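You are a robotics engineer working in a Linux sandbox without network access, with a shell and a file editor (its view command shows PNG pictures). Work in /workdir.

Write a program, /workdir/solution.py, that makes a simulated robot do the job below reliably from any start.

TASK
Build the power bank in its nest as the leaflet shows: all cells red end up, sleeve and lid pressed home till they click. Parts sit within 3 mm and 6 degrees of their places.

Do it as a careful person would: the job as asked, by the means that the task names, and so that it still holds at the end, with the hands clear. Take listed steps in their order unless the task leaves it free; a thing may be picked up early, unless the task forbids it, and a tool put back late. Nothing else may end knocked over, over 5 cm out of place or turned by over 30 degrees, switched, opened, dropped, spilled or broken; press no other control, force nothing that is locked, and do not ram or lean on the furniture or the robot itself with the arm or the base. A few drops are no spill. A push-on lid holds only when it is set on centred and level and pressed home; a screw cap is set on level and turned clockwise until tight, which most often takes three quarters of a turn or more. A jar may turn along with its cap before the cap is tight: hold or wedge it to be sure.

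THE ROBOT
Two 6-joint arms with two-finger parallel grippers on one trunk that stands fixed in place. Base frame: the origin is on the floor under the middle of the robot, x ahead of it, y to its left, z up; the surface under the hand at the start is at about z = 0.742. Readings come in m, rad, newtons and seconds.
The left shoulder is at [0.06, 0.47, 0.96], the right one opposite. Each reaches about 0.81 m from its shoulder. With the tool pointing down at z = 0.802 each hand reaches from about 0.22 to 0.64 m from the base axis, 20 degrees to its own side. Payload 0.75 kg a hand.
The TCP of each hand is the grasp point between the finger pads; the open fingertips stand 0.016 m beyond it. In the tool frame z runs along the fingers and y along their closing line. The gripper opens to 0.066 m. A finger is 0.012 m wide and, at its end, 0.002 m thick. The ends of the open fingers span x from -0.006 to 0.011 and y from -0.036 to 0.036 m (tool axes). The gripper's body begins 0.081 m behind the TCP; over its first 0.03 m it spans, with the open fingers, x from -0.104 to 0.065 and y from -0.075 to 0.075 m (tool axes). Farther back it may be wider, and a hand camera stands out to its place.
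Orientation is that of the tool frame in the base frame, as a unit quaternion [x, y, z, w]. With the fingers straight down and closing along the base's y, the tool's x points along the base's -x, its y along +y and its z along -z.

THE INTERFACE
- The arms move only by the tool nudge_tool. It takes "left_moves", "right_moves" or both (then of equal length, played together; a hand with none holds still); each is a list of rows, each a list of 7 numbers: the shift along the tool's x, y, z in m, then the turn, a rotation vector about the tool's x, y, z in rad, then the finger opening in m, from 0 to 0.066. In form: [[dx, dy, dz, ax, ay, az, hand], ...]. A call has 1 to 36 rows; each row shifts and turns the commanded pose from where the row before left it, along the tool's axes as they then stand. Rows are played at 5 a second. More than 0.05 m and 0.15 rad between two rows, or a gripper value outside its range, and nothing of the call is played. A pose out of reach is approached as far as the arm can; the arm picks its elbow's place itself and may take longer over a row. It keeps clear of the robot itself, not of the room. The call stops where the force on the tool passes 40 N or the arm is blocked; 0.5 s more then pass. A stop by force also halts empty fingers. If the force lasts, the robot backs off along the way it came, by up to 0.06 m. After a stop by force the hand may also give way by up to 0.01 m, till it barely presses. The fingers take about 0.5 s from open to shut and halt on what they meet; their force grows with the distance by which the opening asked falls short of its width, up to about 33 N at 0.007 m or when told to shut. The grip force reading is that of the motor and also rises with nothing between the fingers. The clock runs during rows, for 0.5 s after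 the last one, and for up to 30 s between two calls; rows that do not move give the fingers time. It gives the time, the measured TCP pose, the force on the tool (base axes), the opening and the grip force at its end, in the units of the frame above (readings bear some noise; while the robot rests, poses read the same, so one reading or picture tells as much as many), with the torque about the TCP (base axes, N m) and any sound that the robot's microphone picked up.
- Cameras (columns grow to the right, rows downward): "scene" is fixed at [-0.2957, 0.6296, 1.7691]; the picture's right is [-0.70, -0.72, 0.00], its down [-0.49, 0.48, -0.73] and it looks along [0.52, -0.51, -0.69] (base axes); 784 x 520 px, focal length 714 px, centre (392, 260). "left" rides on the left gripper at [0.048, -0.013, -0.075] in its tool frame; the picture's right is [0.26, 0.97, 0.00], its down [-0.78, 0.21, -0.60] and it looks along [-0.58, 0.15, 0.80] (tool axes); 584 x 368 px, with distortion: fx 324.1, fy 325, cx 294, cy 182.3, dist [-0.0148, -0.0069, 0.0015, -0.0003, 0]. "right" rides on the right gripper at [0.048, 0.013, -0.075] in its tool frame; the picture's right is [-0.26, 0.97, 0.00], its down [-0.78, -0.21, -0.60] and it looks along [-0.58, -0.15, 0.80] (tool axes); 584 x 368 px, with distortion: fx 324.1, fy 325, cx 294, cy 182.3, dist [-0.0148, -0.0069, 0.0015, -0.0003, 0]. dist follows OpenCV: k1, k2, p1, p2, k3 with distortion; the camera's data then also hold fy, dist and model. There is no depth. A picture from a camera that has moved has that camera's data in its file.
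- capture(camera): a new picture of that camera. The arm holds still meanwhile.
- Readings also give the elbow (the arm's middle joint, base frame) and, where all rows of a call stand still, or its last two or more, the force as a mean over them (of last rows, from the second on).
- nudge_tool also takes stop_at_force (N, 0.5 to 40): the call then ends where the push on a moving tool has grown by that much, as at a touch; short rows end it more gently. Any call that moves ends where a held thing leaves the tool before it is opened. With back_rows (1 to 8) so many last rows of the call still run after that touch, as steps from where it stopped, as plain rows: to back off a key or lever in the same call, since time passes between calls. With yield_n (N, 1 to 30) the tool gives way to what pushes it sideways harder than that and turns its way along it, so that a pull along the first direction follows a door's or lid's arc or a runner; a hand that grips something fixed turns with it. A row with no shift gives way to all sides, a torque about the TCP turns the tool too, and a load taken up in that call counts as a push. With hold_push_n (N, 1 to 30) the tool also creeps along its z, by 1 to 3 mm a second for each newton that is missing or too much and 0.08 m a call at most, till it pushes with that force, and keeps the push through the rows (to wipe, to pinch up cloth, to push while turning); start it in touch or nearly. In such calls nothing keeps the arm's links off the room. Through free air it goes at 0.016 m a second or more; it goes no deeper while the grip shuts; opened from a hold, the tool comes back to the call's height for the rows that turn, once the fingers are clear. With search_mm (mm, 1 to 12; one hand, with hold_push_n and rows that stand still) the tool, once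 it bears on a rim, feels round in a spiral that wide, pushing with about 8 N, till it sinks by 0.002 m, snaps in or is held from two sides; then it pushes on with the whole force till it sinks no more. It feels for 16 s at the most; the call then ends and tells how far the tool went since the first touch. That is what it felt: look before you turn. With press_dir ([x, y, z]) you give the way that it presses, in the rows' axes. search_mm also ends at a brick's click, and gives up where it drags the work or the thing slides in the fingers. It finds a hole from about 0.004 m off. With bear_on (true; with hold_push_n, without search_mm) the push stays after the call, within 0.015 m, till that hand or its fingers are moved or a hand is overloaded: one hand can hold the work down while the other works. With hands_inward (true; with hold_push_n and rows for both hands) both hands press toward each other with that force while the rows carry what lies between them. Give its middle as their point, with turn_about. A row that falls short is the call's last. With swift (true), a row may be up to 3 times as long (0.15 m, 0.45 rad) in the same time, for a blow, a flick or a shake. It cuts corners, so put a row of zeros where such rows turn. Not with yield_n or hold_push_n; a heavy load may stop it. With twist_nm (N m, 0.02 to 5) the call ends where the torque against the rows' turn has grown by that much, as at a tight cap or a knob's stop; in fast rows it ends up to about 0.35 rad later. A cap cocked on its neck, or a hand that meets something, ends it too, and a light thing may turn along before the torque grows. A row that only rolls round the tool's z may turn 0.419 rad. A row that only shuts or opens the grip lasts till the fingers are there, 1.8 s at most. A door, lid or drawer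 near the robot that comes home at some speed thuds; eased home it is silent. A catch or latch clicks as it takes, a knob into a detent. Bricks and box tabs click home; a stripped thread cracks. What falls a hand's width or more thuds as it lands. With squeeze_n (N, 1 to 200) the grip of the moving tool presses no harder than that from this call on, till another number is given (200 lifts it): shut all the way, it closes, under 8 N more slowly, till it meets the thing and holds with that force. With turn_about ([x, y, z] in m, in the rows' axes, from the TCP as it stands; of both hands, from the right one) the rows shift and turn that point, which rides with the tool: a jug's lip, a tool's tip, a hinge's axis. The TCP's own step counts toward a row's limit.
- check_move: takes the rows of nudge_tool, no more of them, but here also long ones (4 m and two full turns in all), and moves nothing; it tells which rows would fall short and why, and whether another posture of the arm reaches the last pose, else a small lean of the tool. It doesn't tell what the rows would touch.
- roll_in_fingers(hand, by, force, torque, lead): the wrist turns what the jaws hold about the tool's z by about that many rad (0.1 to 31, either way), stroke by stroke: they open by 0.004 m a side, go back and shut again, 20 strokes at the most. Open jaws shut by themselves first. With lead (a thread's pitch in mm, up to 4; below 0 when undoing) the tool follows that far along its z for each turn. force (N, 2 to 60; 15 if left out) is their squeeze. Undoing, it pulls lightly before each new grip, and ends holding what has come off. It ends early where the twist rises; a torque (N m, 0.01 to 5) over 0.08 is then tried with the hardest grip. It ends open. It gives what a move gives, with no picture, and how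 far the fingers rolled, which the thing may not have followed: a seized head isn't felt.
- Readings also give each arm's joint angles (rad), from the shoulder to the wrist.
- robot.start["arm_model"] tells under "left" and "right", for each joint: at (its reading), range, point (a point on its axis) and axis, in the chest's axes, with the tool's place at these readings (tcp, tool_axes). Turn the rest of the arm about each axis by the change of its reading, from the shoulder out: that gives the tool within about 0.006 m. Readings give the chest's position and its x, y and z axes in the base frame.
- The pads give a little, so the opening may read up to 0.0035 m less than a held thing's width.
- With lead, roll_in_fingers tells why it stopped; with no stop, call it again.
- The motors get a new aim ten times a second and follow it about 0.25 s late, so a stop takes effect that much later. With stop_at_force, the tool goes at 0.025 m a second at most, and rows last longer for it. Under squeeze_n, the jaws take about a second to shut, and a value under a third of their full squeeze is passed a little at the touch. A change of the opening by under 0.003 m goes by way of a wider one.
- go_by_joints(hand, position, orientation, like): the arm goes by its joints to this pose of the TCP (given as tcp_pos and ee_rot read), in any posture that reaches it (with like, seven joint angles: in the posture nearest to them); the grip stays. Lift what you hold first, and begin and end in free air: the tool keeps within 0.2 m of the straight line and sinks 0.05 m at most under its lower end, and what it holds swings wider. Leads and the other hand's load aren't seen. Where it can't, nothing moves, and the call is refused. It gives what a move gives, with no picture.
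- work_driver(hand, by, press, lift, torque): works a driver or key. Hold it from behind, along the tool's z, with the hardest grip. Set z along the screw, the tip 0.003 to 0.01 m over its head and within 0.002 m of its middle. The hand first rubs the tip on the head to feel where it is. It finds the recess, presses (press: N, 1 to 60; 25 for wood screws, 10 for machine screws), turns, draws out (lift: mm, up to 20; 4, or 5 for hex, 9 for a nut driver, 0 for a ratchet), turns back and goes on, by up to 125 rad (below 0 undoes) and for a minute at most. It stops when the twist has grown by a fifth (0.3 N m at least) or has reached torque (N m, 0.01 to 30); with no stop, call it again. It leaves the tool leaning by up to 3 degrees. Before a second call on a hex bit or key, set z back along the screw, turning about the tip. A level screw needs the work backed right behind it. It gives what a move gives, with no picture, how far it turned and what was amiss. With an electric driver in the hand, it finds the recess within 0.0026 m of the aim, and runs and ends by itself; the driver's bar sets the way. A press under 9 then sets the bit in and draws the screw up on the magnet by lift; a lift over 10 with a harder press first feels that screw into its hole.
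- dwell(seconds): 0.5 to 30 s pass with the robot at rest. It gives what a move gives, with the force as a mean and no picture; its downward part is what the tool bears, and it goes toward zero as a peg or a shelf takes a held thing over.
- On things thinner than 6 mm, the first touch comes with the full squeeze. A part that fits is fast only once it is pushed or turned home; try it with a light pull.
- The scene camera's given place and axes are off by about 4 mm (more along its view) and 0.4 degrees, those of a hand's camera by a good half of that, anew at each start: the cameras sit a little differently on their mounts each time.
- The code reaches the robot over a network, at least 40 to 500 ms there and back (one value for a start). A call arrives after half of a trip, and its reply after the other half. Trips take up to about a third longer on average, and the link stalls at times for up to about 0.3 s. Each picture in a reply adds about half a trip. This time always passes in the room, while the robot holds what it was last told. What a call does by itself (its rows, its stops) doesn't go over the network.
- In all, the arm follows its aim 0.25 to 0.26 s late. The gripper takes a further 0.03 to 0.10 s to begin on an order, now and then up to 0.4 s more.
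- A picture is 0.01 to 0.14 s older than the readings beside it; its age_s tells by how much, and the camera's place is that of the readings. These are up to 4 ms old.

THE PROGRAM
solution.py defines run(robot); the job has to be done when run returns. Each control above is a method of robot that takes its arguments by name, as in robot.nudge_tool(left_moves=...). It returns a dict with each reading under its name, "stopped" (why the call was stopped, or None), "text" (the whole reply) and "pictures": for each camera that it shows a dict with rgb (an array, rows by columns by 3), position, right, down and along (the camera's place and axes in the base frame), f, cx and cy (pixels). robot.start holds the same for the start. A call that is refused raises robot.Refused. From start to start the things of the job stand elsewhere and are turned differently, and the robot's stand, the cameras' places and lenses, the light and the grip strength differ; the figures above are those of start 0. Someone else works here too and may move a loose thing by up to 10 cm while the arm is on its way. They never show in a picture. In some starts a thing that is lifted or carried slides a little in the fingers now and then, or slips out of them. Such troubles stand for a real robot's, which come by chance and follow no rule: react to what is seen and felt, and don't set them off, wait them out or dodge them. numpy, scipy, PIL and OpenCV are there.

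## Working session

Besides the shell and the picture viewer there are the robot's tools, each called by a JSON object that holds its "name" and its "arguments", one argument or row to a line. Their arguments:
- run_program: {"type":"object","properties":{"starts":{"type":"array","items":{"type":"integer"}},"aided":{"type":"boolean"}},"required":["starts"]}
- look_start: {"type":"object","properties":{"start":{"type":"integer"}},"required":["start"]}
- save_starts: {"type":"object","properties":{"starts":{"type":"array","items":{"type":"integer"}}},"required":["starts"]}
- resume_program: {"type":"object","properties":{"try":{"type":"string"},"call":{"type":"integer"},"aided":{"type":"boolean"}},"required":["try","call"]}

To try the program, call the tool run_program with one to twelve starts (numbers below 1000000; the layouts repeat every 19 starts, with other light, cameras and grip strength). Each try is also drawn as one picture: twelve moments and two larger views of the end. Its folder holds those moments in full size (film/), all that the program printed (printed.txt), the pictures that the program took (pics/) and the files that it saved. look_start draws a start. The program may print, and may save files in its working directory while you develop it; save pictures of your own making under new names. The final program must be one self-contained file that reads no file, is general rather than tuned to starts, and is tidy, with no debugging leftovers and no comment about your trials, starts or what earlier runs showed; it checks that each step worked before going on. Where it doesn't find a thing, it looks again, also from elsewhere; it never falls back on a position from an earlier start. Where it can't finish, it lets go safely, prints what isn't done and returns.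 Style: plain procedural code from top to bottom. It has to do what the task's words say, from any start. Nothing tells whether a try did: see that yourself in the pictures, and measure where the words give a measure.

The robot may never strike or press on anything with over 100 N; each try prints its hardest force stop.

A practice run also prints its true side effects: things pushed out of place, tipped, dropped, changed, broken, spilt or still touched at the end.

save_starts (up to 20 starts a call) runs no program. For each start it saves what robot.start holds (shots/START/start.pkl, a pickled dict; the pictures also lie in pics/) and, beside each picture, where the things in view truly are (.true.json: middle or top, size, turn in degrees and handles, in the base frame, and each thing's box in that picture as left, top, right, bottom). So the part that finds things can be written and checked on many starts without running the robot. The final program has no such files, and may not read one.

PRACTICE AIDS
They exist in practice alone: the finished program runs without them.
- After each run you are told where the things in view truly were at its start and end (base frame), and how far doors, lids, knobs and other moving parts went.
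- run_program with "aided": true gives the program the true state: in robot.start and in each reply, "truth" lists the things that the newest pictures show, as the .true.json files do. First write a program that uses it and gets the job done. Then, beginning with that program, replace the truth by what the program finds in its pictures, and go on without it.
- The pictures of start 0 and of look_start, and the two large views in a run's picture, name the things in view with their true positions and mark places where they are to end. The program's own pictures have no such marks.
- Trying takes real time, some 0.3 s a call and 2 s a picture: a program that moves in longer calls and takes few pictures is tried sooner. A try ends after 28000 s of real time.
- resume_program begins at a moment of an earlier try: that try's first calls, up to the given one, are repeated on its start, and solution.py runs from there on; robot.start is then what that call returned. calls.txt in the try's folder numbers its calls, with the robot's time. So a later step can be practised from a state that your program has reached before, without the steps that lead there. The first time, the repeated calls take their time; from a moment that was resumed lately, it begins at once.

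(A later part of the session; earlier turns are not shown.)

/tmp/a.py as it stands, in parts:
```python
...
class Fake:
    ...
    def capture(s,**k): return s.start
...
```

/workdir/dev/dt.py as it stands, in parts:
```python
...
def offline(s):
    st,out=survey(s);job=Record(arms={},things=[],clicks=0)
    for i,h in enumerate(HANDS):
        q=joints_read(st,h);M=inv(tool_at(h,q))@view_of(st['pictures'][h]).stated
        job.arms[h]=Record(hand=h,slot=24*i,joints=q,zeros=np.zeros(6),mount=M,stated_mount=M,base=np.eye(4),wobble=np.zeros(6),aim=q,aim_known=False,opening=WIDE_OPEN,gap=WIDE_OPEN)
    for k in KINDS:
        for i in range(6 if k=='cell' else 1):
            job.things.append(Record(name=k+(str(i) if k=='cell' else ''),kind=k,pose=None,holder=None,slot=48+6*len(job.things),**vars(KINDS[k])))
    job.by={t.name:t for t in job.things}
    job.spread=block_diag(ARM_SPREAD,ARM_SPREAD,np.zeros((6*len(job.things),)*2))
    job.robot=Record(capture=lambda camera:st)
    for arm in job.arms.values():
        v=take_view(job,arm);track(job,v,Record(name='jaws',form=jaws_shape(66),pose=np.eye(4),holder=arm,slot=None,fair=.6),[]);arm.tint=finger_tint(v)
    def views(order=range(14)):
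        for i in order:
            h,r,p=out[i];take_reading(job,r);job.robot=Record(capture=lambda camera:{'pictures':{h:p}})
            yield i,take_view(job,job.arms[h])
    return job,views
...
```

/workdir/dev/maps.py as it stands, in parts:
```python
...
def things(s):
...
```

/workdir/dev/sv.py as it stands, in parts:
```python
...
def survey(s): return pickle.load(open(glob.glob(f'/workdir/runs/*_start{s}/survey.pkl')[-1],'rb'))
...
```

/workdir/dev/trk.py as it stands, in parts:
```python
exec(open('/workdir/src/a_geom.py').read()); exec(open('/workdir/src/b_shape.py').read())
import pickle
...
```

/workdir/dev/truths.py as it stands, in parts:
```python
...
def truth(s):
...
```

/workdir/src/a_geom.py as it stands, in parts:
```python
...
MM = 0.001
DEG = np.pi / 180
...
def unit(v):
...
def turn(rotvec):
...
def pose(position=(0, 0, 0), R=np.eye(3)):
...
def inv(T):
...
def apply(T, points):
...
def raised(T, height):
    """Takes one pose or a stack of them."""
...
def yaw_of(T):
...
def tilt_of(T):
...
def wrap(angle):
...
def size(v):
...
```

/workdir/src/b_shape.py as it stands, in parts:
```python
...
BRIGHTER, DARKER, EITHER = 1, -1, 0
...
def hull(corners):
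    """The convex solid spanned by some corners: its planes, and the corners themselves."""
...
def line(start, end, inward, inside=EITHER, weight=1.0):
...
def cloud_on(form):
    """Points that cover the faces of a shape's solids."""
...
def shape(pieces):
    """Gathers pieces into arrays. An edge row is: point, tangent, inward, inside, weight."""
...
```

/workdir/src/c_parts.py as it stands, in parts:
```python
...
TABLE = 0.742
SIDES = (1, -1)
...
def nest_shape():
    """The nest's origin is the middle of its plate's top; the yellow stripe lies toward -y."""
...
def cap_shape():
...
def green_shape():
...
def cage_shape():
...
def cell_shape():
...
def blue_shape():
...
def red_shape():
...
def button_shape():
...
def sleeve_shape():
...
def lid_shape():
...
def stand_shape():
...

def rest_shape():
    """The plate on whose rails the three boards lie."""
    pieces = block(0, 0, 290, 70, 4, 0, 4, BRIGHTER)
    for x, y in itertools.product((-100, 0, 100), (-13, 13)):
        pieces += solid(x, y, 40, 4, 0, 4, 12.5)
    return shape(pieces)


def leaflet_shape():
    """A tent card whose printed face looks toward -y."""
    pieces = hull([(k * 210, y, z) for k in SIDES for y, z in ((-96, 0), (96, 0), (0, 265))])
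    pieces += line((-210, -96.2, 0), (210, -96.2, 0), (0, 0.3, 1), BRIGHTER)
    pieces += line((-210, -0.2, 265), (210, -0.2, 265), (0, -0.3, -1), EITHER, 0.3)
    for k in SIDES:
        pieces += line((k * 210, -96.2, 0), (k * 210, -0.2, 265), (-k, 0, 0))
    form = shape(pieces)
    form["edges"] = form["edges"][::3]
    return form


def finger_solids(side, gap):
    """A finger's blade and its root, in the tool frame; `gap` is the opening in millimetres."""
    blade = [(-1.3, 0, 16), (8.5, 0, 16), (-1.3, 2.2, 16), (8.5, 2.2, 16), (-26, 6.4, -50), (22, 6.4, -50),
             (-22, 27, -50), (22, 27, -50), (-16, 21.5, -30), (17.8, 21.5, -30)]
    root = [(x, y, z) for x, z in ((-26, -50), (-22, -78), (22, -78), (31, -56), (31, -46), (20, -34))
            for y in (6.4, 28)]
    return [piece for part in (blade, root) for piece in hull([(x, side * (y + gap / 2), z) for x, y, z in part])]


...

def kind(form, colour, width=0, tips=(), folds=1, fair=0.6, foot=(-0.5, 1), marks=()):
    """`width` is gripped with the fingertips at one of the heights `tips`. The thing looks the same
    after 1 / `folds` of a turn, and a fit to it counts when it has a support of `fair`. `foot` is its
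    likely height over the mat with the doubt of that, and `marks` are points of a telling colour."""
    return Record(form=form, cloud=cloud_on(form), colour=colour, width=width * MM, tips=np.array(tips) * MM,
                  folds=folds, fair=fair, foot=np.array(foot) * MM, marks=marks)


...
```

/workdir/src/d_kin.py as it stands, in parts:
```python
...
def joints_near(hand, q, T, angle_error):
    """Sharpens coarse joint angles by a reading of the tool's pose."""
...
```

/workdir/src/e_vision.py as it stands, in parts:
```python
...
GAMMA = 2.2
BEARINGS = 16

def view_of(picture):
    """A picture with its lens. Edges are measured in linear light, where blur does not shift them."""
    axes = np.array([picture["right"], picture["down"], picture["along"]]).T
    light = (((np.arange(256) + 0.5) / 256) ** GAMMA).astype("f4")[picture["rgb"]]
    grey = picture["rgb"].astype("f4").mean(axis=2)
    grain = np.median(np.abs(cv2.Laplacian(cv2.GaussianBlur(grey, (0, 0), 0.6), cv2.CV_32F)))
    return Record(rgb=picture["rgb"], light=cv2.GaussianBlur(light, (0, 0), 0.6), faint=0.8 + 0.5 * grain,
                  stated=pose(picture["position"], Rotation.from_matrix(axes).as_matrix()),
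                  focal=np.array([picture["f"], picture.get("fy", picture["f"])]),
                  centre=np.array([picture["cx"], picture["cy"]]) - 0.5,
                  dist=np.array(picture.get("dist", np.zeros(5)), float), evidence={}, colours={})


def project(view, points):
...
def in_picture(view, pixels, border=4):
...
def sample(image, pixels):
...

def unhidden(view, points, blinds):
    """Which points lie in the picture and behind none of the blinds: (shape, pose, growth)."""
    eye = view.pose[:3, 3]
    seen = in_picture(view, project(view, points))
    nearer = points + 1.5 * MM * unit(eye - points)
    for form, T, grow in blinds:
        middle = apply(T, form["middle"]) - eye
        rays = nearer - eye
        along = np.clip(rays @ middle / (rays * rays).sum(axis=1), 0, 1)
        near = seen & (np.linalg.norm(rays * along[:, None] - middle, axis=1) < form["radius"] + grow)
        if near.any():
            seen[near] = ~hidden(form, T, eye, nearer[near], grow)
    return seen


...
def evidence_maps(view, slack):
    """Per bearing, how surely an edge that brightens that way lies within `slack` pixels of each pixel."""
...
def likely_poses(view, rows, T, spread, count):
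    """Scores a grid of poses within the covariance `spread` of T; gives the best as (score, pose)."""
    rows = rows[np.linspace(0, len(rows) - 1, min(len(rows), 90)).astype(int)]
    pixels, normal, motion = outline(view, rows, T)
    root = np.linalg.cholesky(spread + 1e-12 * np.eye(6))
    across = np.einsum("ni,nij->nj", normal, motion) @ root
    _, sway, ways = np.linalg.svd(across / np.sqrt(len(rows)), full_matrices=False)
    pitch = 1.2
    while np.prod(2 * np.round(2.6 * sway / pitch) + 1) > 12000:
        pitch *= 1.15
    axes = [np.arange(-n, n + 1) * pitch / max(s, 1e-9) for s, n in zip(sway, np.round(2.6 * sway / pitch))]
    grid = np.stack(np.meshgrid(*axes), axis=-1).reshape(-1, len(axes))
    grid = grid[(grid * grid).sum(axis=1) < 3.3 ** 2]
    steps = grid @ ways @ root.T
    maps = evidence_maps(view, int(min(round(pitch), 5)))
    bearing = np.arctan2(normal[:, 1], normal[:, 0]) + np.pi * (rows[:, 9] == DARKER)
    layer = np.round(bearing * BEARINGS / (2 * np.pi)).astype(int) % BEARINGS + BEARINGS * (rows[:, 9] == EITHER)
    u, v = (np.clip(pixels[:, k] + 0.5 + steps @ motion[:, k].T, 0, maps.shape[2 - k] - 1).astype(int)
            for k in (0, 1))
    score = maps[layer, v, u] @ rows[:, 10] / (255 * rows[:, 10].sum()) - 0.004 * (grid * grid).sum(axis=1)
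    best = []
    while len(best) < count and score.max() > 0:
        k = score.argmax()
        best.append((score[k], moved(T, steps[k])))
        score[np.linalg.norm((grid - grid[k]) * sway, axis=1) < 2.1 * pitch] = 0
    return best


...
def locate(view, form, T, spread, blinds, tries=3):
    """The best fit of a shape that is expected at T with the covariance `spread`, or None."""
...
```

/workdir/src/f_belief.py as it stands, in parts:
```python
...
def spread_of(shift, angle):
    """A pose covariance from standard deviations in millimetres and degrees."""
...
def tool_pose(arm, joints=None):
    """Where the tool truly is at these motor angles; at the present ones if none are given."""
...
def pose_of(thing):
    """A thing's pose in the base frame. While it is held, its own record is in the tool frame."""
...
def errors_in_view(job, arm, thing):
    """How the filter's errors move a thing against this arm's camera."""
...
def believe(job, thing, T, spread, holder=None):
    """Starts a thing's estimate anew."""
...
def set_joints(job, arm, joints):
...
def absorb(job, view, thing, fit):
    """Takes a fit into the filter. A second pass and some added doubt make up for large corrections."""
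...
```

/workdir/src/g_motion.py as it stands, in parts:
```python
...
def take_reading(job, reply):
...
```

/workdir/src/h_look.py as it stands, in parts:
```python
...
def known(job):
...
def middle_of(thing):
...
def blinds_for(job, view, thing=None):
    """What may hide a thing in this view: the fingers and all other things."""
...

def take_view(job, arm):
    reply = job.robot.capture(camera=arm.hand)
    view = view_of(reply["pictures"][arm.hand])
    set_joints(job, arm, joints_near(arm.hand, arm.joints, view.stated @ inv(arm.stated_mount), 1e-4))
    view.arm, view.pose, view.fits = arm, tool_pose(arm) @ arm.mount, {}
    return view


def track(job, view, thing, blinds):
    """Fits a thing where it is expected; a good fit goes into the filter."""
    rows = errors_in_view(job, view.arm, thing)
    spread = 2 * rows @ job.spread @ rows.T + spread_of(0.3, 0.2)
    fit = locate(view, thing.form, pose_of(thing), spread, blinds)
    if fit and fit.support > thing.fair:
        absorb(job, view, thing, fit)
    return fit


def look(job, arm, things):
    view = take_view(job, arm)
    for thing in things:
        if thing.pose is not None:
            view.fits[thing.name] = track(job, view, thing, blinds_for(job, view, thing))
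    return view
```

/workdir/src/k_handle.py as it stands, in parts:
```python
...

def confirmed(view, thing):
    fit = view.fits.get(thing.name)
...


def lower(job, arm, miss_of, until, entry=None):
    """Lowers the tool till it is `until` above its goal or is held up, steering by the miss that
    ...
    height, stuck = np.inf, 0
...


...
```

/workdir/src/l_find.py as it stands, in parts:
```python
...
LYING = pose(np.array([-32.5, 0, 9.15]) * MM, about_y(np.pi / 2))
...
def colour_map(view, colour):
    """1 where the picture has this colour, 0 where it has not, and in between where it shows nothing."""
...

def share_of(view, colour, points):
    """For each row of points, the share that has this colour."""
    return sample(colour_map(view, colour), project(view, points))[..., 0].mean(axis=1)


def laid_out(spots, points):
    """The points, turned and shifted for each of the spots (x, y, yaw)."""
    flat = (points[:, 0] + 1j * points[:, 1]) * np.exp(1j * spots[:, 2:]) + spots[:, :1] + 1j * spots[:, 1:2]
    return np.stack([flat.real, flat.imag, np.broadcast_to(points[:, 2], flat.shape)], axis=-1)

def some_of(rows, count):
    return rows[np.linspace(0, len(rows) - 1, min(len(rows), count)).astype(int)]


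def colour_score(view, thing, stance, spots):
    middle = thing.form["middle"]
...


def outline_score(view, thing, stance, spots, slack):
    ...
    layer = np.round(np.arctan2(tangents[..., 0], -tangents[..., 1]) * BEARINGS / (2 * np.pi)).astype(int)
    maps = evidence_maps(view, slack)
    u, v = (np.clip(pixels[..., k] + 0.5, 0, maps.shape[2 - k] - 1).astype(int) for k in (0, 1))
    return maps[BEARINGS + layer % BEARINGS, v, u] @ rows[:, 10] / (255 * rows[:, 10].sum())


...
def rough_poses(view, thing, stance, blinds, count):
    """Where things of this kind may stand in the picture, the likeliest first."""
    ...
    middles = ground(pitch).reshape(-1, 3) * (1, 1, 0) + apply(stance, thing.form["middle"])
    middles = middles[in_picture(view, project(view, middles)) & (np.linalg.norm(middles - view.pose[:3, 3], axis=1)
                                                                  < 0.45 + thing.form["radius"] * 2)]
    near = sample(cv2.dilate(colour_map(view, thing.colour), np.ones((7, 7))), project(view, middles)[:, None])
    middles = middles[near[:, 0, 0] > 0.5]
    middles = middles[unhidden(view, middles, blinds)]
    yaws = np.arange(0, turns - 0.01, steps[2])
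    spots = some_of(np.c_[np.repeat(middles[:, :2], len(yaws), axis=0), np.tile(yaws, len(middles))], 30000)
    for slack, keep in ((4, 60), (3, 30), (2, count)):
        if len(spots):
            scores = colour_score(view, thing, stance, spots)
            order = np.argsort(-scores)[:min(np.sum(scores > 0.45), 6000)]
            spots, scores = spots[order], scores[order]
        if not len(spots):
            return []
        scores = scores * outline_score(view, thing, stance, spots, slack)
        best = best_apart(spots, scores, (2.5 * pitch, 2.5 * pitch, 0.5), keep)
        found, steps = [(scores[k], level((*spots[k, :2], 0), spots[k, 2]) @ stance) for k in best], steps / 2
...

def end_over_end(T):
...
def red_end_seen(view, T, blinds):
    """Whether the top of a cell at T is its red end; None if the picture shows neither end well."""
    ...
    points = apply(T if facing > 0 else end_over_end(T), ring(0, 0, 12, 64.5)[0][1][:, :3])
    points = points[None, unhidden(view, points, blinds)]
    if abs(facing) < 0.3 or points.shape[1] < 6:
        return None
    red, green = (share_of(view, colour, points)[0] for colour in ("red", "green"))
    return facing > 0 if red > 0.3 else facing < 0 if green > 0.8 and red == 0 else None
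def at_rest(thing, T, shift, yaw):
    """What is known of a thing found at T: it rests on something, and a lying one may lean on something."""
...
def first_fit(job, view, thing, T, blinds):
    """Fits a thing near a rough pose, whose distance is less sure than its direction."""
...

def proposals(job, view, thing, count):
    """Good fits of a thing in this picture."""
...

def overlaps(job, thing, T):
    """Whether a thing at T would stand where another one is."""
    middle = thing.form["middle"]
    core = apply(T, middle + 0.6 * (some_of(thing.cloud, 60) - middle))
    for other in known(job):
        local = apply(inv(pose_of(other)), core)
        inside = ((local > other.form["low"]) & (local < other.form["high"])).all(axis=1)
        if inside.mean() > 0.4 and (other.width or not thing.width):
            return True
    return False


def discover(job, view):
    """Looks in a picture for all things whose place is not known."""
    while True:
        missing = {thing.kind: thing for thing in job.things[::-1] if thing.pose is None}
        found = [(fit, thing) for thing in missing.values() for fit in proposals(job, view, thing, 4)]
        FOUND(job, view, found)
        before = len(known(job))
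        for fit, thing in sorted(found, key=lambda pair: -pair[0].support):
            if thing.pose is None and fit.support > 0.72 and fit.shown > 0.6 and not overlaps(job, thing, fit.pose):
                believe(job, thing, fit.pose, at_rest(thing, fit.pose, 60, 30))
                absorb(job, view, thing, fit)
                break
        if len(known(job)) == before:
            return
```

```bash
cd /workdir; python - <<'E'
s=open('src/c_parts.py').read()
a=s.index('def rest_shape');b=s.index('def leaflet_shape');s=s[:a]+s[b:]
a=s.index('def kind(')
s=s[:a]+'''def kind(form, colour, width=0, tips=(), folds=1, fair=0.6, good=0.75, foot=(-0.5, 1), marks=()):
    """`width` is gripped with the fingertips at one of the heights `tips`. The thing looks the same
    after 1 / `folds` of a turn. A fit needs a support of `fair` where the thing is expected, and of
    `good` elsewhere. `foot` is its likely height over the mat with the doubt of that, and `marks`
    are points of a telling colour."""
    return Record(form=form, cloud=cloud_on(form), colour=colour, width=width * MM, tips=np.array(tips) * MM,
                  folds=folds, fair=fair, good=good, foot=np.array(foot) * MM, marks=marks)


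def dots(colour, xs, ys, z):
    return [(colour, np.array([(x, y, z) for x in xs for y in ys]) * MM)]


ROUND = 24
KINDS = {
    "nest": kind(nest_shape(), "grey", good=0.7, foot=(6.4, 0.5), marks=dots("yellow", (-20, 0, 20), (-40.4,), 0)),
    "stand": kind(stand_shape(), "grey", folds=2, good=0.87),
    "cage": kind(cage_shape(), "grey", 46, (18,), 2, good=0.82),
    "lid": kind(lid_shape(), "dark", 54, (5.5,), fair=0.5),
    "green": kind(green_shape(), "green", 45.6, (-1.5,), 2, foot=(12, 4)),
    "blue": kind(blue_shape(), "blue", 44, (-3,), 2, good=0.68, foot=(13, 4)),
    "red": kind(red_shape(), "red", 44, (-2.5,), foot=(12, 4)),
    "sleeve": kind(sleeve_shape(), "teal", 54, (55, 35), 2, good=0.65),
    "cap": kind(cap_shape(), "dark", 54, (2.5, 4.5), 2, fair=0.42, good=0.62),
    "cell": kind(cell_shape(), "green", 18.3, (52, 44, 34), ROUND, fair=0.5, good=0.66, foot=(1.5, 3),
                 marks=dots("red", (-4.2, 4.2), (-4.2, 4.2), 64.5)),
    "button": kind(button_shape(), "orange", 12, (4,), ROUND, fair=0.5, good=0.66),
    "leaflet": kind(leaflet_shape(), "pale", good=0.7, foot=(-2, 1),
                    marks=dots("pale", (-195, 0, 195), (-93,), 9) + dots("ground", (-240, 240), (-110, -70), 0)),
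}
'''
open('src/c_parts.py','w').write(s)

s=open('src/h_look.py').read()
a=s.index('def take_view')
s=s[:a]+'''def take_view(job, arm):
    picture = job.robot.capture(camera=arm.hand)["pictures"][arm.hand]
    view = view_of(picture)
    set_joints(job, arm, joints_near(arm.hand, arm.joints, view.stated @ inv(arm.stated_mount), 1e-4))
    view.arm, view.pose, view.fits = arm, tool_pose(arm) @ arm.mount, {}
    return view


def view_for(view, thing):
    """The leaflet is fitted with its thin printed lines wiped out, as they would pass for its edges."""
    if thing.kind != "leaflet":
        return view
    plain = cv2.morphologyEx(view.rgb, cv2.MORPH_CLOSE, np.ones((7, 7)))
    return Record(**{**vars(view), "rgb": plain, "light": light_of(plain), "evidence": {}})


def track(job, view, thing, blinds):
    """Fits a thing where it is expected. A fit that counts goes into the filter."""
    rows = errors_in_view(job, view.arm, thing)
    spread = 2 * rows @ job.spread @ rows.T + spread_of(0.3, 0.2)
    fit = locate(view_for(view, thing), thing.form, pose_of(thing), spread, blinds)
    if fit:
        vague = np.trace(spread[:3, :3]) > (12 * MM) ** 2
        fit.counts = fit.support > (thing.good if vague else thing.fair) and fit.shown > (0.6 if vague else 0.15)
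        if fit.counts:
            absorb(job, view, thing, fit)
    return fit


def look(job, arm, things):
    view = take_view(job, arm)
    for thing in things:
        if thing.pose is not None:
            view.fits[thing.name] = track(job, view, thing, blinds_for(job, view, thing))
    return view


def confirmed(view, thing):
    fit = view.fits.get(thing.name)
    return bool(fit) and fit.counts
'''
open('src/h_look.py','w').write(s)
s=open('src/k_handle.py').read()
a=s.index('def confirmed');b=s.index('def lower');s=s[:a]+s[b:]
open('src/k_handle.py','w').write(s)

s=open('src/e_vision.py').read()
s=s.replace('''def view_of(picture):
    """A picture with its lens. Edges are measured in linear light, where blur does not shift them."""
''','''def light_of(rgb):
    """Edges are measured in linear light, where blur does not shift them."""
    return cv2.GaussianBlur((((np.arange(256) + 0.5) / 256) ** GAMMA).astype("f4")[rgb], (0, 0), 0.6)


def view_of(picture):
    """A picture with its lens."""
''').replace('''    light = (((np.arange(256) + 0.5) / 256) ** GAMMA).astype("f4")[picture["rgb"]]
''','').replace("light=cv2.GaussianBlur(light, (0, 0), 0.6)",'light=light_of(picture["rgb"])')
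s=s.replace("    rows = rows[np.linspace(0, len(rows) - 1, min(len(rows), 90)).astype(int)]\n","    rows = some_of(rows, 90)\n")
open('src/e_vision.py','w').write(s)
open('src/a_geom.py','a').write('''

def some_of(rows, count):
    return rows[np.linspace(0, len(rows) - 1, min(len(rows), count)).astype(int)]
''')
s=open('src/l_find.py').read()
a=s.index('def some_of');b=s.index('def colour_score');s=s[:a]+s[b:]
a=s.index('def proposals')
s=s[:a]+'''def overlaps(job, thing, T):
    """Whether a thing at T would stand where another one is."""
    middle = thing.form["middle"]
    core = apply(T, middle + 0.6 * (some_of(thing.cloud, 60) - middle))
    for other in known(job):
        local = apply(inv(pose_of(other)), core)
        inside = ((local > other.form["low"]) & (local < other.form["high"])).all(axis=1)
        if inside.mean() > 0.4 and (other.kind, thing.kind) not in (("stand", "cell"), ("nest", "cell")):
            return True
    return False


def proposals(job, view, thing):
    """Good fits of a thing in this picture. A cell is taken for a lying one only if none stands there."""
    view, blinds, fits = view_for(view, thing), blinds_for(job, view), []
    for stance in [np.eye(4)] + [LYING] * (thing.kind == "cell"):
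        for score, T in rough_poses(view, thing, raised(stance, TABLE + thing.foot[0]), blinds, 4):
            if stance is LYING and red_end_seen(view, T, blinds) == False:
                T = end_over_end(T)
            fit = score > 0.3 and first_fit(job, view, thing, T, blinds)
            least = 0.9 if stance is LYING or thing.kind == "stand" else 0.7
            if fit and fit.support > thing.good and fit.shown > least and not overlaps(job, thing, fit.pose):
                fits.append(fit)
        if fits:
            break
    return fits


def discover(job, view):
    """Looks in a picture for all things whose place is not known. Where two would fit, the better fit wins."""
    kinds = list(KINDS)
    while True:
        missing = {thing.kind: thing for thing in job.things[::-1] if thing.pose is None and thing.kind in kinds}
        found = [(fit, thing) for thing in missing.values() for fit in proposals(job, view, thing)]
        if not found:
            return
        fit, thing = max(found, key=lambda pair: pair[0].support - (pair[1].kind == "leaflet"))
        believe(job, thing, fit.pose, at_rest(thing, fit.pose, 60, 30))
        absorb(job, view, thing, fit)
        thing.sightings, thing.misses = [unit(middle_of(thing) - view.pose[:3, 3])], 0
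        FOUND(job, view, thing, fit)


def is_sure(thing):
    """A thing is surely there once it has been seen from two directions."""
    return thing.pose is not None and (np.array(thing.sightings) @ thing.sightings[0]).min() < np.cos(10 * DEG)


def take_stock(job, arm):
    """One picture of the table: confirms things, forgets those that are not there, and finds new ones."""
    loose = [thing for thing in known(job) if not thing.holder]
    view = look(job, arm, loose)
    for thing in loose:
        fit, ray = view.fits[thing.name], middle_of(thing) - view.pose[:3, 3]
        if fit and fit.shown > 0.6 and size(ray) < 0.45 + 2 * thing.form["radius"]:
            if fit.counts and fit.support > thing.good - 0.1:
                thing.sightings.append(unit(ray))
            elif fit.shown > 0.8:
                thing.misses += 1
        if thing.misses >= min(len(thing.sightings), 3):
            FOUND(job, view, thing, fit, 'forget')
            thing.pose = None
    discover(job, view)
    return view
'''
open('src/l_find.py','w').write(s)
s=open('dev/dt.py').read()
s=s.replace("slot=None,fair=.6)","slot=None,fair=.6,good=.6,kind='jaws')")
open('dev/dt.py','w').write(s)
E
cat > dev/dt4.py <<'E'
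import sys;sys.path.insert(0,'/workdir/dev')
from dt import *
import lib
for s in eval(sys.argv[1]):
    job,views=offline(s);tr=truth(s);st,out=survey(s);ev=[];t0=time.time()
    lib.FOUND=lambda job,v,th,fit,tag='':ev.append(f'{i}:{tag}{th.name}{"L"*(tilt_of(th.pose)>.5)} {fit.support:.2f}')
    for i in (1,0,8,7,2,3,4,5,6,9,10,11,12,13):
        h,r,p=out[i];take_reading(job,r);job.robot=Record(capture=lambda camera:{'pictures':{h:p}})
        take_stock(job,job.arms[h])
    L=[];E=[]
    for th in job.things:
        if th.pose is None: L.append('NO-'+th.name);continue
        m=middle_of(th);c=[(size(m-t[1]),t) for t in tr if t[0]==th.kind]
        if not c: continue
        d,t=min(c,key=lambda x:x[0]);dy=0 if th.folds==ROUND else wrap((t[2]*DEG-yaw_of(th.pose))*th.folds)/th.folds/DEG
        E.append(d)
        if d>.009 or abs(dy)>3 or not is_sure(th) or (t[3]>20)!=(tilt_of(th.pose)>.5): L.append(f'{th.name} d={(m-t[1])*1e3} yaw{dy:.0f} n{len(th.sightings)}')
    print(s,'%.0fs'%(time.time()-t0),'med %.1f'%(np.median(E)*1e3),*L,'|',*[e for e in ev if 'forget' in e or 'leaf' in e or 'L' in e or len(sys.argv)>2])
E
export OMP_NUM_THREADS=1; time (python dev/dt4.py "SURV[::2]" & python dev/dt4.py "SURV[1::2]"; wait)
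```

```text
Traceback (most recent call last):
  File "/workdir/dev/dt4.py", line 9, in <module>
    take_stock(job,job.arms[h])
    ~~~~~~~~~~^^^^^^^^^^^^^^^^^
  File "/workdir/src/l_find.py", line 214, in take_stock
    discover(job, view)
    ~~~~~~~~^^^^^^^^^^^
  File "/workdir/src/l_find.py", line 192, in discover
    FOUND(job, view, thing, fit)
    ~~~~~^^^^^^^^^^^^^^^^^^^^^^^
  File "/workdir/dev/dt4.py", line 6, in <lambda>
    lib.FOUND=lambda job,v,th,fit,tag='':ev.append(f'{i}:{tag}{th.name}{"L"*(tilt_of(th.pose)>.5)} {fit.support:.2f}')
                                                                        ~~~^^~~~~~~~~~~~~~~~~~~~~
TypeError: can't multiply sequence by non-int of type 'numpy.bool'
Traceback (most recent call last):
  File "/workdir/dev/dt4.py", line 9, in <module>
    take_stock(job,job.arms[h])
    ~~~~~~~~~~^^^^^^^^^^^^^^^^^
  File "/workdir/src/l_find.py", line 214, in take_stock
    discover(job, view)
    ~~~~~~~~^^^^^^^^^^^
  File "/workdir/src/l_find.py", line 192, in discover
    FOUND(job, view, thing, fit)
    ~~~~~^^^^^^^^^^^^^^^^^^^^^^^
  File "/workdir/dev/dt4.py", line 6, in <lambda>
    lib.FOUND=lambda job,v,th,fit,tag='':ev.append(f'{i}:{tag}{th.name}{"L"*(tilt_of(th.pose)>.5)} {fit.support:.2f}')
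                                                                        ~~~^^~~~~~~~~~~~~~~~~~~~~
TypeError: can't multiply sequence by non-int of type 'numpy.bool'

real	0m2.494s
user	0m4.018s
sys	0m0.387s
```

```bash
cd /workdir; sed -i 's/"L"\*(tilt_of(th.pose)>.5)/"L"*int(tilt_of(th.pose)>.5)/' dev/dt4.py; export OMP_NUM_THREADS=1; time (python dev/dt4.py "SURV[::2]" & python dev/dt4.py "SURV[1::2]"; wait)
```

```text
20 19s med 4.7 red d=[2.55 0.9  2.37] yaw-1 n1 NO-sleeve cell5 d=[-3.78  2.39  2.9 ] yaw0 n1 NO-button NO-leaflet |
22 22s med 10.8 stand d=[11.17 -1.41  1.59] yaw1 n3 cage d=[13.25  0.23  5.47] yaw0 n2 lid d=[ 8.45 -0.15 -3.53] yaw0 n5 green d=[ 6.96 -2.36 -7.2 ] yaw0 n5 blue d=[ 5.1  -2.61 -7.91] yaw-0 n5 red d=[  4.61  -2.92 -11.51] yaw0 n4 sleeve d=[ 4.31 -1.74 -8.09] yaw0 n2 cap d=[ 9.35  0.14 -0.44] yaw0 n4 cell0 d=[13.    0.08  4.51] yaw0 n4 cell1 d=[ 8.87 -1.91 -3.5 ] yaw0 n7 cell2 d=[ 8.99 -1.97 -2.82] yaw0 n5 cell3 d=[ 65.26  -3.99 -36.08] yaw0 n1 cell4 d=[11.22 -1.98  0.55] yaw0 n4 cell5 d=[12.83 -0.33  4.18] yaw0 n3 button d=[ 5.93 -1.55 -7.11] yaw0 n3 leaflet d=[55.95 -5.24 -0.4 ] yaw177 n2 | 1:cell2L 0.83 1:cell3L 0.66 0:forgetnest 0.42 0:leaflet 0.97 3:forgetstand 0.27 3:cell5L 0.81 9:forgetbutton 0.37
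24 23s med 12.7 stand d=[  2.67  -4.45 -11.6 ] yaw1 n4 cage d=[-0.8  -1.19 -9.36] yaw1 n3 lid d=[-9.06 -2.13 -7.07] yaw1 n1 green d=[ -4.59  -5.07 -11.72] yaw1 n4 blue d=[ -6.27  -4.7  -11.29] yaw1 n4 red d=[ -9.51  -5.4  -10.23] yaw1 n1 sleeve d=[ -7.78  -8.51 -11.71] yaw1 n5 NO-cap cell0 d=[-3.76 -2.82 -8.  ] yaw0 n2 cell1 d=[-0.08 -2.9  -9.23] yaw0 n4 cell2 d=[  3.54  -8.   -13.05] yaw0 n5 cell3 d=[  2.38  -5.66 -11.05] yaw0 n3 NO-cell4 cell5 d=[ 3.46 -3.71 -8.25] yaw0 n2 NO-button leaflet d=[-50.39  -8.89   0.94] yaw179 n2 | 1:leaflet 0.96 8:forgetcell1 0.60 8:cell4L 0.70 6:forgetcell4L 0.49
21 32s med 14.2 stand d=[-1.5  -9.61 -8.32] yaw1 n1 NO-cage lid d=[-7.88 -5.07 -9.27] yaw1 n3 green d=[ -5.86  -6.64 -12.39] yaw1 n2 blue d=[ -6.44  -6.64 -13.5 ] yaw1 n2 red d=[ -9.23  -6.94 -12.27] yaw1 n2 sleeve d=[-8.64 -3.49 -6.64] yaw1 n1 NO-cap cell1 d=[  2.83  -7.92 -14.57] yaw0 n5 cell2 d=[  1.15  -7.33 -13.27] yaw0 n6 cell3 d=[-3.39 -4.15 -8.7 ] yaw0 n5 cell4 d=[ -8.04 -20.05  -4.8 ] yaw0 n1 cell5 d=[ 2.23 -4.86 -2.77] yaw0 n2 button d=[-5.29 -4.88 -8.84] yaw0 n4 leaflet d=[-15.16  -6.52  -0.29] yaw-176 n2 | 0:leaflet 0.94 8:cell4L 0.70 8:cell5L 0.69 2:forgetcell5L 0.52 6:forgetblue 0.42 10:forgetblue 0.42 10:forgetcell4L 0.34
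23 18s med 7.1 red d=[ 5.53  2.55 -3.71] yaw-1 n2 sleeve d=[ 4.46  1.96 -0.99] yaw-1 n1 cell1 d=[-0.66  8.1  -6.67] yaw0 n4 NO-button leaflet d=[30.15 27.43 -0.46] yaw179 n2 | 0:leaflet 0.96
26 16s med 3.7 leaflet d=[ 51.42 -63.32  -0.64] yaw-179 n2 | 1:cell3L 0.70 1:cell4L 0.68 0:leaflet 0.89 6:forgetcap 0.49
29 19s med 5.3 lid d=[ 3.15  1.27 -3.5 ] yaw-0 n1 sleeve d=[ 3.81  0.01 -3.16] yaw-0 n2 NO-button leaflet d=[55.19 53.69 -0.23] yaw-178 n2 | 0:leaflet 0.99 7:forgetcell0 0.26Traceback (most recent call last):
  File "/workdir/dev/dt4.py", line 9, in <module>
    take_stock(job,job.arms[h])
    ~~~~~~~~~~^^^^^^^^^^^^^^^^^
  File "/workdir/src/l_find.py", line 214, in take_stock
    discover(job, view)
    ~~~~~~~~^^^^^^^^^^^
  File "/workdir/src/l_find.py", line 185, in discover
    found = [(fit, thing) for thing in missing.values() for fit in proposals(job, view, thing)]
                                                                   ~~~~~~~~~^^^^^^^^^^^^^^^^^^
  File "/workdir/src/l_find.py", line 168, in proposals
    for score, T in rough_poses(view, thing, raised(stance, TABLE + thing.foot[0]), blinds, 4):
                    ~~~~~~~~~~~^^^^^^^^^^^^^^^^^^^^^^^^^^^^^^^^^^^^^^^^^^^^^^^^^^^^^^^^^^^^^^^
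  File "/workdir/src/l_find.py", line 98, in rough_poses
    near = sample(cv2.dilate(colour_map(view, thing.colour), np.ones((7, 7))), project(view, middles)[:, None])
  File "/workdir/src/e_vision.py", line 42, in sample
    grid = pixels.astype("f4").reshape(len(pixels), -1, 2)
ValueError: cannot reshape array of size 0 into shape (0,newaxis,2)
Traceback (most recent call last):
  File "/workdir/dev/dt4.py", line 9, in <module>
    take_stock(job,job.arms[h])
    ~~~~~~~~~~^^^^^^^^^^^^^^^^^
  File "/workdir/src/l_find.py", line 214, in take_stock
    discover(job, view)
    ~~~~~~~~^^^^^^^^^^^
  File "/workdir/src/l_find.py", line 185, in discover
    found = [(fit, thing) for thing in missing.values() for fit in proposals(job, view, thing)]
                                                                   ~~~~~~~~~^^^^^^^^^^^^^^^^^^
  File "/workdir/src/l_find.py", line 168, in proposals
    for score, T in rough_poses(view, thing, raised(stance, TABLE + thing.foot[0]), blinds, 4):
                    ~~~~~~~~~~~^^^^^^^^^^^^^^^^^^^^^^^^^^^^^^^^^^^^^^^^^^^^^^^^^^^^^^^^^^^^^^^
  File "/workdir/src/l_find.py", line 98, in rough_poses
    near = sample(cv2.dilate(colour_map(view, thing.colour), np.ones((7, 7))), project(view, middles)[:, None])
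  File "/workdir/src/e_vision.py", line 42, in sample
    grid = pixels.astype("f4").reshape(len(pixels), -1, 2)
ValueError: cannot reshape array of size 0 into shape (0,newaxis,2)

real	1m41.601s
user	2m52.334s
sys	0m4.059s
```

```bash
cd /workdir; python - <<'E'
s=open('src/c_parts.py').read()
a=s.index('def leaflet_shape');b=s.index('def finger_solids')
s=s[:a]+'''def leaflet_shape():
    """A tent card. Its edges weigh little, as they are less sure than those of the kit."""
    pieces = hull([(k * 210, y, z) for k in SIDES for y, z in ((-96, 0), (96, 0), (0, 265))])
    for m in SIDES:
        pieces += line((-210, m * 96.2, 0), (210, m * 96.2, 0), (0, -0.3 * m, 1), BRIGHTER, 0.01)
        for k in SIDES:
            pieces += line((k * 210, m * 96.2, 0), (k * 210, m * 0.2, 265), (-k, 0, 0), EITHER, 0.01)
    form = shape(pieces)
    form["edges"] = form["edges"][::3]
    return form


'''+s[b:]
s=s.replace('''"pale", good=0.7, foot=(-2, 1),
                    marks=dots("pale", (-195, 0, 195), (-93,), 9) + dots("ground", (-240, 240), (-110, -70), 0)),''','''"pale", folds=2, good=0.6, foot=(-2, 1),
                    marks=dots("pale", (-195, 0, 195), (-93, 93), 9) + dots("ground", (-240, 240), (-90, 90), 0)),''')
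open('src/c_parts.py','w').write(s)
s=open('src/l_find.py').read()
s=s.replace('''    middles = middles[in_picture(view, project(view, middles)) & (np.linalg.norm(middles - view.pose[:3, 3], axis=1)
                                                                  < 0.45 + thing.form["radius"] * 2)]
    near = sample(cv2.dilate(colour_map(view, thing.colour), np.ones((7, 7))), project(view, middles)[:, None])
    middles = middles[near[:, 0, 0] > 0.5]
    middles = middles[unhidden(view, middles, blinds)]
''','''    near = pick(cv2.dilate(colour_map(view, thing.colour), np.ones((7, 7))), project(view, middles)) > 0.5
    middles = middles[near & in_range(view, thing, middles)]
    middles = middles[unhidden(view, middles, blinds)]
''')
s=s.replace('''def share_of(view, colour, points):
    """For each row of points, the share that has this colour."""
    return sample(colour_map(view, colour), project(view, points))[..., 0].mean(axis=1)
''','''def share_of(view, colour, points):
    """For each row of points, the share that has this colour."""
    return pick(colour_map(view, colour), project(view, points)).mean(axis=-1)


def in_range(view, thing, points):
    return np.linalg.norm(points - view.pose[:3, 3], axis=-1) < 0.45 + 2 * thing.form["radius"]
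''')
s=s.replace('''    maps = evidence_maps(view, slack)
    u, v = (np.clip(pixels[..., k] + 0.5, 0, maps.shape[2 - k] - 1).astype(int) for k in (0, 1))
    return maps[BEARINGS + layer % BEARINGS, v, u] @ rows[:, 10] / (255 * rows[:, 10].sum())
''','''    return pick(evidence_maps(view, slack), pixels, BEARINGS + layer % BEARINGS) @ rows[:, 10] / (255 * rows[:, 10].sum())
''')
s=s.replace('''        if len(spots):
            scores = colour_score(view, thing, stance, spots)
            order = np.argsort(-scores)[:min(np.sum(scores > 0.45), 6000)]
            spots, scores = spots[order], scores[order]
        if not len(spots):
            return []
        scores = scores * outline_score(view, thing, stance, spots, slack)
''','''        scores = colour_score(view, thing, stance, spots)
        order = np.argsort(-scores)[:min(np.sum(scores > 0.45), 6000)]
        spots, scores = spots[order], scores[order] * outline_score(view, thing, stance, spots[order], slack)
''')
s=s.replace('''    points = points[None, unhidden(view, points, blinds)]
    if abs(facing) < 0.3 or points.shape[1] < 6:
        return None
    red, green = (share_of(view, colour, points)[0] for colour in ("red", "green"))''','''    points = points[unhidden(view, points, blinds)]
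    if abs(facing) < 0.3 or len(points) < 6:
        return None
    red, green = (share_of(view, colour, points) for colour in ("red", "green"))''')
s=s.replace('''            least = 0.9 if stance is LYING or thing.kind == "stand" else 0.7
            if fit and fit.support > thing.good and fit.shown > least and not overlaps(job, thing, fit.pose):
                fits.append(fit)
''','''            good, whole = (0.75, 0.9) if stance is LYING else (thing.good, 0.85 if thing.kind == "stand" else 0.6)
            if fit and fit.support > good and fit.shown > whole and not overlaps(job, thing, fit.pose):
                fits.append(fit)
''')
s=s.replace('''def discover(job, view):''','''def discover(job, view, kinds):''').replace("    kinds = list(KINDS)\n","").replace("def take_stock(job, arm):","def take_stock(job, arm, kinds=KINDS):").replace("    discover(job, view)\n","    discover(job, view, kinds)\n")
s=s.replace(''' - (pair[1].kind == "leaflet"))''',')')
s=s.replace('''size(ray) < 0.45 + 2 * thing.form["radius"]''','in_range(view, thing, middle_of(thing))')
open('src/l_find.py','w').write(s)
s=open('src/e_vision.py').read()
s=s.replace('''def unhidden(''','''def pick(image, pixels, *layer):
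    """The values of the nearest pixels."""
    u, v = (np.clip(pixels[..., k] + 0.5, 0, image.shape[-1 - k] - 1).astype(int) for k in (0, 1))
    return image[(*layer, v, u)]


def unhidden(''')
s=s.replace('''    u, v = (np.clip(pixels[:, k] + 0.5 + steps @ motion[:, k].T, 0, maps.shape[2 - k] - 1).astype(int)
            for k in (0, 1))
    score = maps[layer, v, u] @ rows[:, 10] / (255 * rows[:, 10].sum()) - 0.004 * (grid * grid).sum(axis=1)
''','''    evidence = pick(maps, pixels + np.tensordot(steps, motion, (1, 2)), layer)
    score = evidence @ rows[:, 10] / (255 * rows[:, 10].sum()) - 0.004 * (grid * grid).sum(axis=1)
''')
open('src/e_vision.py','w').write(s)
s=open('dev/dt4.py').read()
s=s.replace("for i in (1,0,8,7,2,3,4,5,6,9,10,11,12,13):","for i in (1,2,4,0,8,9,11,7,3,5,6,10,12,13):").replace("take_stock(job,job.arms[h])","take_stock(job,job.arms[h],[k for k in KINDS if k!='leaflet' or i in(0,7)])")
s=s.replace("d={(m-t[1])*1e3}","d={np.round((m-t[1])*1e3).astype(int)}")
open('dev/dt4.py','w').write(s)
E
export OMP_NUM_THREADS=1; time (python dev/dt4.py "SURV[::2]" & python dev/dt4.py "SURV[1::2]"; wait)
```

```text
21 21s med 12.0 stand d=[  0  -2 -11] yaw1 n5 cage d=[ 3 -3 -9] yaw1 n2 lid d=[ -7  -2 -10] yaw1 n1 green d=[ -5  -3 -14] yaw0 n4 blue d=[ -5  -3 -15] yaw1 n5 red d=[ -7  -3 -16] yaw1 n3 sleeve d=[-7  0 -9] yaw1 n1 NO-cap cell1 d=[  2  -4 -14] yaw0 n5 cell2 d=[  1  -4 -13] yaw0 n6 cell3 d=[  2  -3 -12] yaw0 n5 cell4 d=[ -3  -1 -11] yaw0 n5 cell5 d=[ 3 -2 -7] yaw0 n2 button d=[-6  9 -3] yaw0 n1 leaflet d=[-12  -5  -1] yaw1 n2 | 0:leaflet 0.80
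23 15s med 4.7 red d=[ 5  1 -5] yaw-1 n2 NO-button | 0:leaflet 0.78
26 13s med 3.8 cell3 d=[3 3 0] yaw0 n2 cell4 d=[ 8  4 -7] yaw0 n1 cell5 d=[ 2  3 -1] yaw0 n3 NO-leaflet | 4:cell4L 0.95 4:cell5L 0.80
29 15s med 6.5 lid d=[ 2  1 -6] yaw-0 n1 NO-button NO-leaflet |
33 14s med 9.2 lid d=[12 -2 12] yaw-2 n1 green d=[ 4  1 16] yaw-1 n2 blue d=[ 6  1 19] yaw-2 n4 red d=[ 9  1 22] yaw-2 n4 sleeve d=[ 3  0 11] yaw-1 n2 cap d=[2 2 3] yaw-2 n3 cell2 d=[-6  1  1] yaw0 n2 cell4 d=[24 -1 -9] yaw0 n1 cell5 d=[0 3 1] yaw0 n2 button d=[14 -5 -1] yaw0 n1 leaflet d=[ 9 10  0] yaw-5 n1 | 0:leaflet 0.87 3:cell4L 0.82 3:cell5L 0.77
36 8s med 7.4 red d=[7 0 5] yaw0 n1 sleeve d=[6 0 4] yaw-0 n1 cell2 d=[2 4 9] yaw0 n2 cell5 d=[2 4 9] yaw0 n2 NO-leaflet | 8:cell4L 0.87
20 13s med 6.9 blue d=[-2 -1  9] yaw-0 n4 red d=[-2 -2 10] yaw-0 n2 NO-sleeve cell4 d=[-5  0  5] yaw0 n1 NO-button NO-leaflet |
22 18s med 9.8 stand d=[9 5 3] yaw-0 n1 cage d=[7 6 5] yaw0 n2 green d=[ 7  3 -5] yaw-0 n5 blue d=[ 7  2 -7] yaw-0 n5 red d=[  6   2 -10] yaw-0 n3 sleeve d=[ 6  2 -9] yaw-0 n3 cap d=[ 8  6 -2] yaw-0 n2 cell0 d=[9 6 5] yaw0 n2 cell3 d=[ 6  0 -2] yaw0 n1 cell4 d=[7 2 0] yaw0 n1 cell5 d=[8 3 4] yaw0 n3 button d=[ 7  3 -7] yaw0 n3 NO-leaflet | 1:cell2L 0.81 4:forgetcap 0.24 4:forgetcell0 0.51 4:cell3L 0.89 4:cell4L 0.79 0:forgetcell0 0.54 5:forgetstand 0.24 5:forgetcell3L 0.51 5:forgetcell4L 0.40 5:cell3L 0.87 5:cell4L 0.83 13:forgetstand 0.25
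24 25s med 12.2 stand d=[ -2  -3 -12] yaw1 n3 cage d=[-5  0 -8] yaw1 n3 lid d=[-13   3  -8] yaw0 n1 green d=[ -9   0 -12] yaw0 n2 blue d=[-10   1 -13] yaw0 n2 red d=[-13   0 -15] yaw1 n1 NO-sleeve NO-cap cell0 d=[-7 -2 -9] yaw0 n3 cell1 d=[ -4  -1 -10] yaw0 n6 cell2 d=[  0  -5 -15] yaw0 n6 cell3 d=[ -2  -5 -11] yaw0 n3 cell5 d=[-1  0  0] yaw0 n1 NO-button NO-leaflet | 11:forgetgreen 0.40 11:forgetblue 0.53 7:forgetsleeve 0.28 6:forgetgreen 0.46 6:forgetblue 0.35
27 14s med 6.2 red d=[ 1 -3 -9] yaw0 n3 sleeve d=[ 3 -1 -5] yaw-0 n1 NO-cap cell5 d=[ 8 -2  1] yaw0 n3 button d=[-5 -3 -2] yaw0 n2 | 0:leaflet 0.61
32 11s med 6.5 red d=[ 5 -2 -7] yaw-0 n3 sleeve d=[ 4 -1 -6] yaw1 n2 cell2 d=[19  2 -7] yaw0 n2 cell5 d=[ 6  0 -3] yaw0 n1 | 4:cell2L 0.95 0:leaflet 0.61 8:cell5L 0.86
34 10s med 7.5 red d=[ 9  1 -1] yaw-0 n4 cap d=[5 2 3] yaw-0 n2 button d=[ 8  1 -1] yaw0 n1 NO-leaflet |
real	1m32.323s
user	2m52.173s
sys	0m5.822s
```

```bash
cd /workdir; python - <<'E'
s=open('src/l_find.py').read()
s=s.replace("                fits.append(fit)\n","                fits.append((fit, T, thing))\n")
s=s.replace('''        found = [(fit, thing) for thing in missing.values() for fit in proposals(job, view, thing)]''','''        found = [proposal for thing in missing.values() for proposal in proposals(job, view, thing)]''')
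s=s.replace('''        fit, thing = max(found, key=lambda pair: pair[0].support)
        believe(job, thing, fit.pose, at_rest(thing, fit.pose, 60, 30))''','''        fit, T, thing = max(found, key=lambda proposal: proposal[0].support)
        believe(job, thing, T, at_rest(thing, T, 60, 30))''')
s=s.replace('''"""Good fits of a thing in this picture. A cell''','''"""Good fits of a thing in this picture, each with its rough pose. A cell''')
open('src/l_find.py','w').write(s)
E
export OMP_NUM_THREADS=1; time (python dev/dt4.py "SURV[::2]" & python dev/dt4.py "SURV[1::2]"; wait)
```

```text
21 13s med 4.2 cage d=[ 8 -2  0] yaw0 n2 sleeve d=[ 0 -2  1] yaw0 n1 cell5 d=[ 7 -2  1] yaw0 n2 | 0:leaflet 0.72
23 11s med 5.7 red d=[8 1 0] yaw-1 n2 cell5 d=[4 5 0] yaw0 n3 NO-button leaflet d=[11  4  0] yaw-1 n2 | 0:leaflet 0.85
26 11s med 3.1 cell3 d=[3 2 0] yaw0 n2 cell4 d=[3 2 0] yaw0 n3 NO-leaflet | 4:cell4L 0.95
29 14s med 5.4 lid d=[ 3 -5  0] yaw-0 n1 NO-button NO-leaflet | 0:forgetcell5 0.53
33 16s med 6.6 lid d=[ 5  2 -1] yaw-1 n1 cell1 d=[-6  7  0] yaw0 n7 cell4 d=[-8  4  1] yaw0 n2 cell5 d=[ 18   4 -16] yaw0 n2 button d=[ 2  2 -1] yaw0 n1 leaflet d=[4 9 0] yaw-1 n1 | 1:cell2L 0.80 7:leaflet 0.77 3:cell5L 0.81
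36 9s med 2.0 red d=[ 1 -2 -1] yaw0 n1 sleeve d=[ 0 -2  1] yaw-0 n1 cell3 d=[-2  1  0] yaw0 n2 cell5 d=[ 6 -1 -5] yaw0 n2 NO-leaflet | 8:cell5L 0.88
20 11s med 6.2 cage d=[-8  4 -1] yaw-1 n2 red d=[1 2 1] yaw-1 n2 NO-sleeve cell4 d=[-6  3  1] yaw0 n1 NO-button NO-leaflet |
22 12s med 8.8 stand d=[ 9 -5  0] yaw1 n5 cage d=[11 -3  0] yaw0 n2 red d=[ 3 -6  0] yaw0 n3 sleeve d=[ 3 -5  1] yaw0 n1 cell0 d=[11 -3  0] yaw0 n4 cell2 d=[10 -5 -1] yaw0 n5 cell3 d=[ 7 -5 -1] yaw0 n5 cell4 d=[11 -4 -1] yaw0 n2 cell5 d=[ 9 -5  0] yaw0 n2 NO-leaflet | 1:cell3L 0.82 4:cell4L 0.88 4:cell5L 0.80 6:forgetsleeve 0.59
24 16s med 7.1 lid d=[-4 -3  0] yaw1 n1 red d=[-5 -6  0] yaw1 n1 cap d=[ 6 -3  0] yaw1 n1 cell2 d=[ 8 -7  0] yaw0 n6 cell5 d=[ 7 -1  5] yaw0 n1 NO-button NO-leaflet | 9:forgetbutton 0.55
27 13s med 6.9 sleeve d=[ 4 -3  0] yaw-0 n1 cap d=[ 7 -3  0] yaw-1 n1 cell5 d=[ 9 -4 -1] yaw0 n3 button d=[ 3 -5  0] yaw0 n2 leaflet d=[10 -6  0] yaw0 n2 | 0:leaflet 0.76
32 12s med 4.8 red d=[ 5 -3  0] yaw-0 n3 sleeve d=[ 5 -3  1] yaw0 n2 cell4 d=[5 0 0] yaw0 n2 cell5 d=[ 5 -1 -1] yaw0 n1 NO-leaflet | 4:cell4L 0.94 8:cell5L 0.86
34 12s med 3.3 cap d=[1 0 0] yaw-1 n2 button d=[ 5  0 -1] yaw0 n1 leaflet d=[9 2 0] yaw0 n1 | 0:leaflet 0.96
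real	1m16.936s
user	2m25.807s
sys	0m5.049s
```

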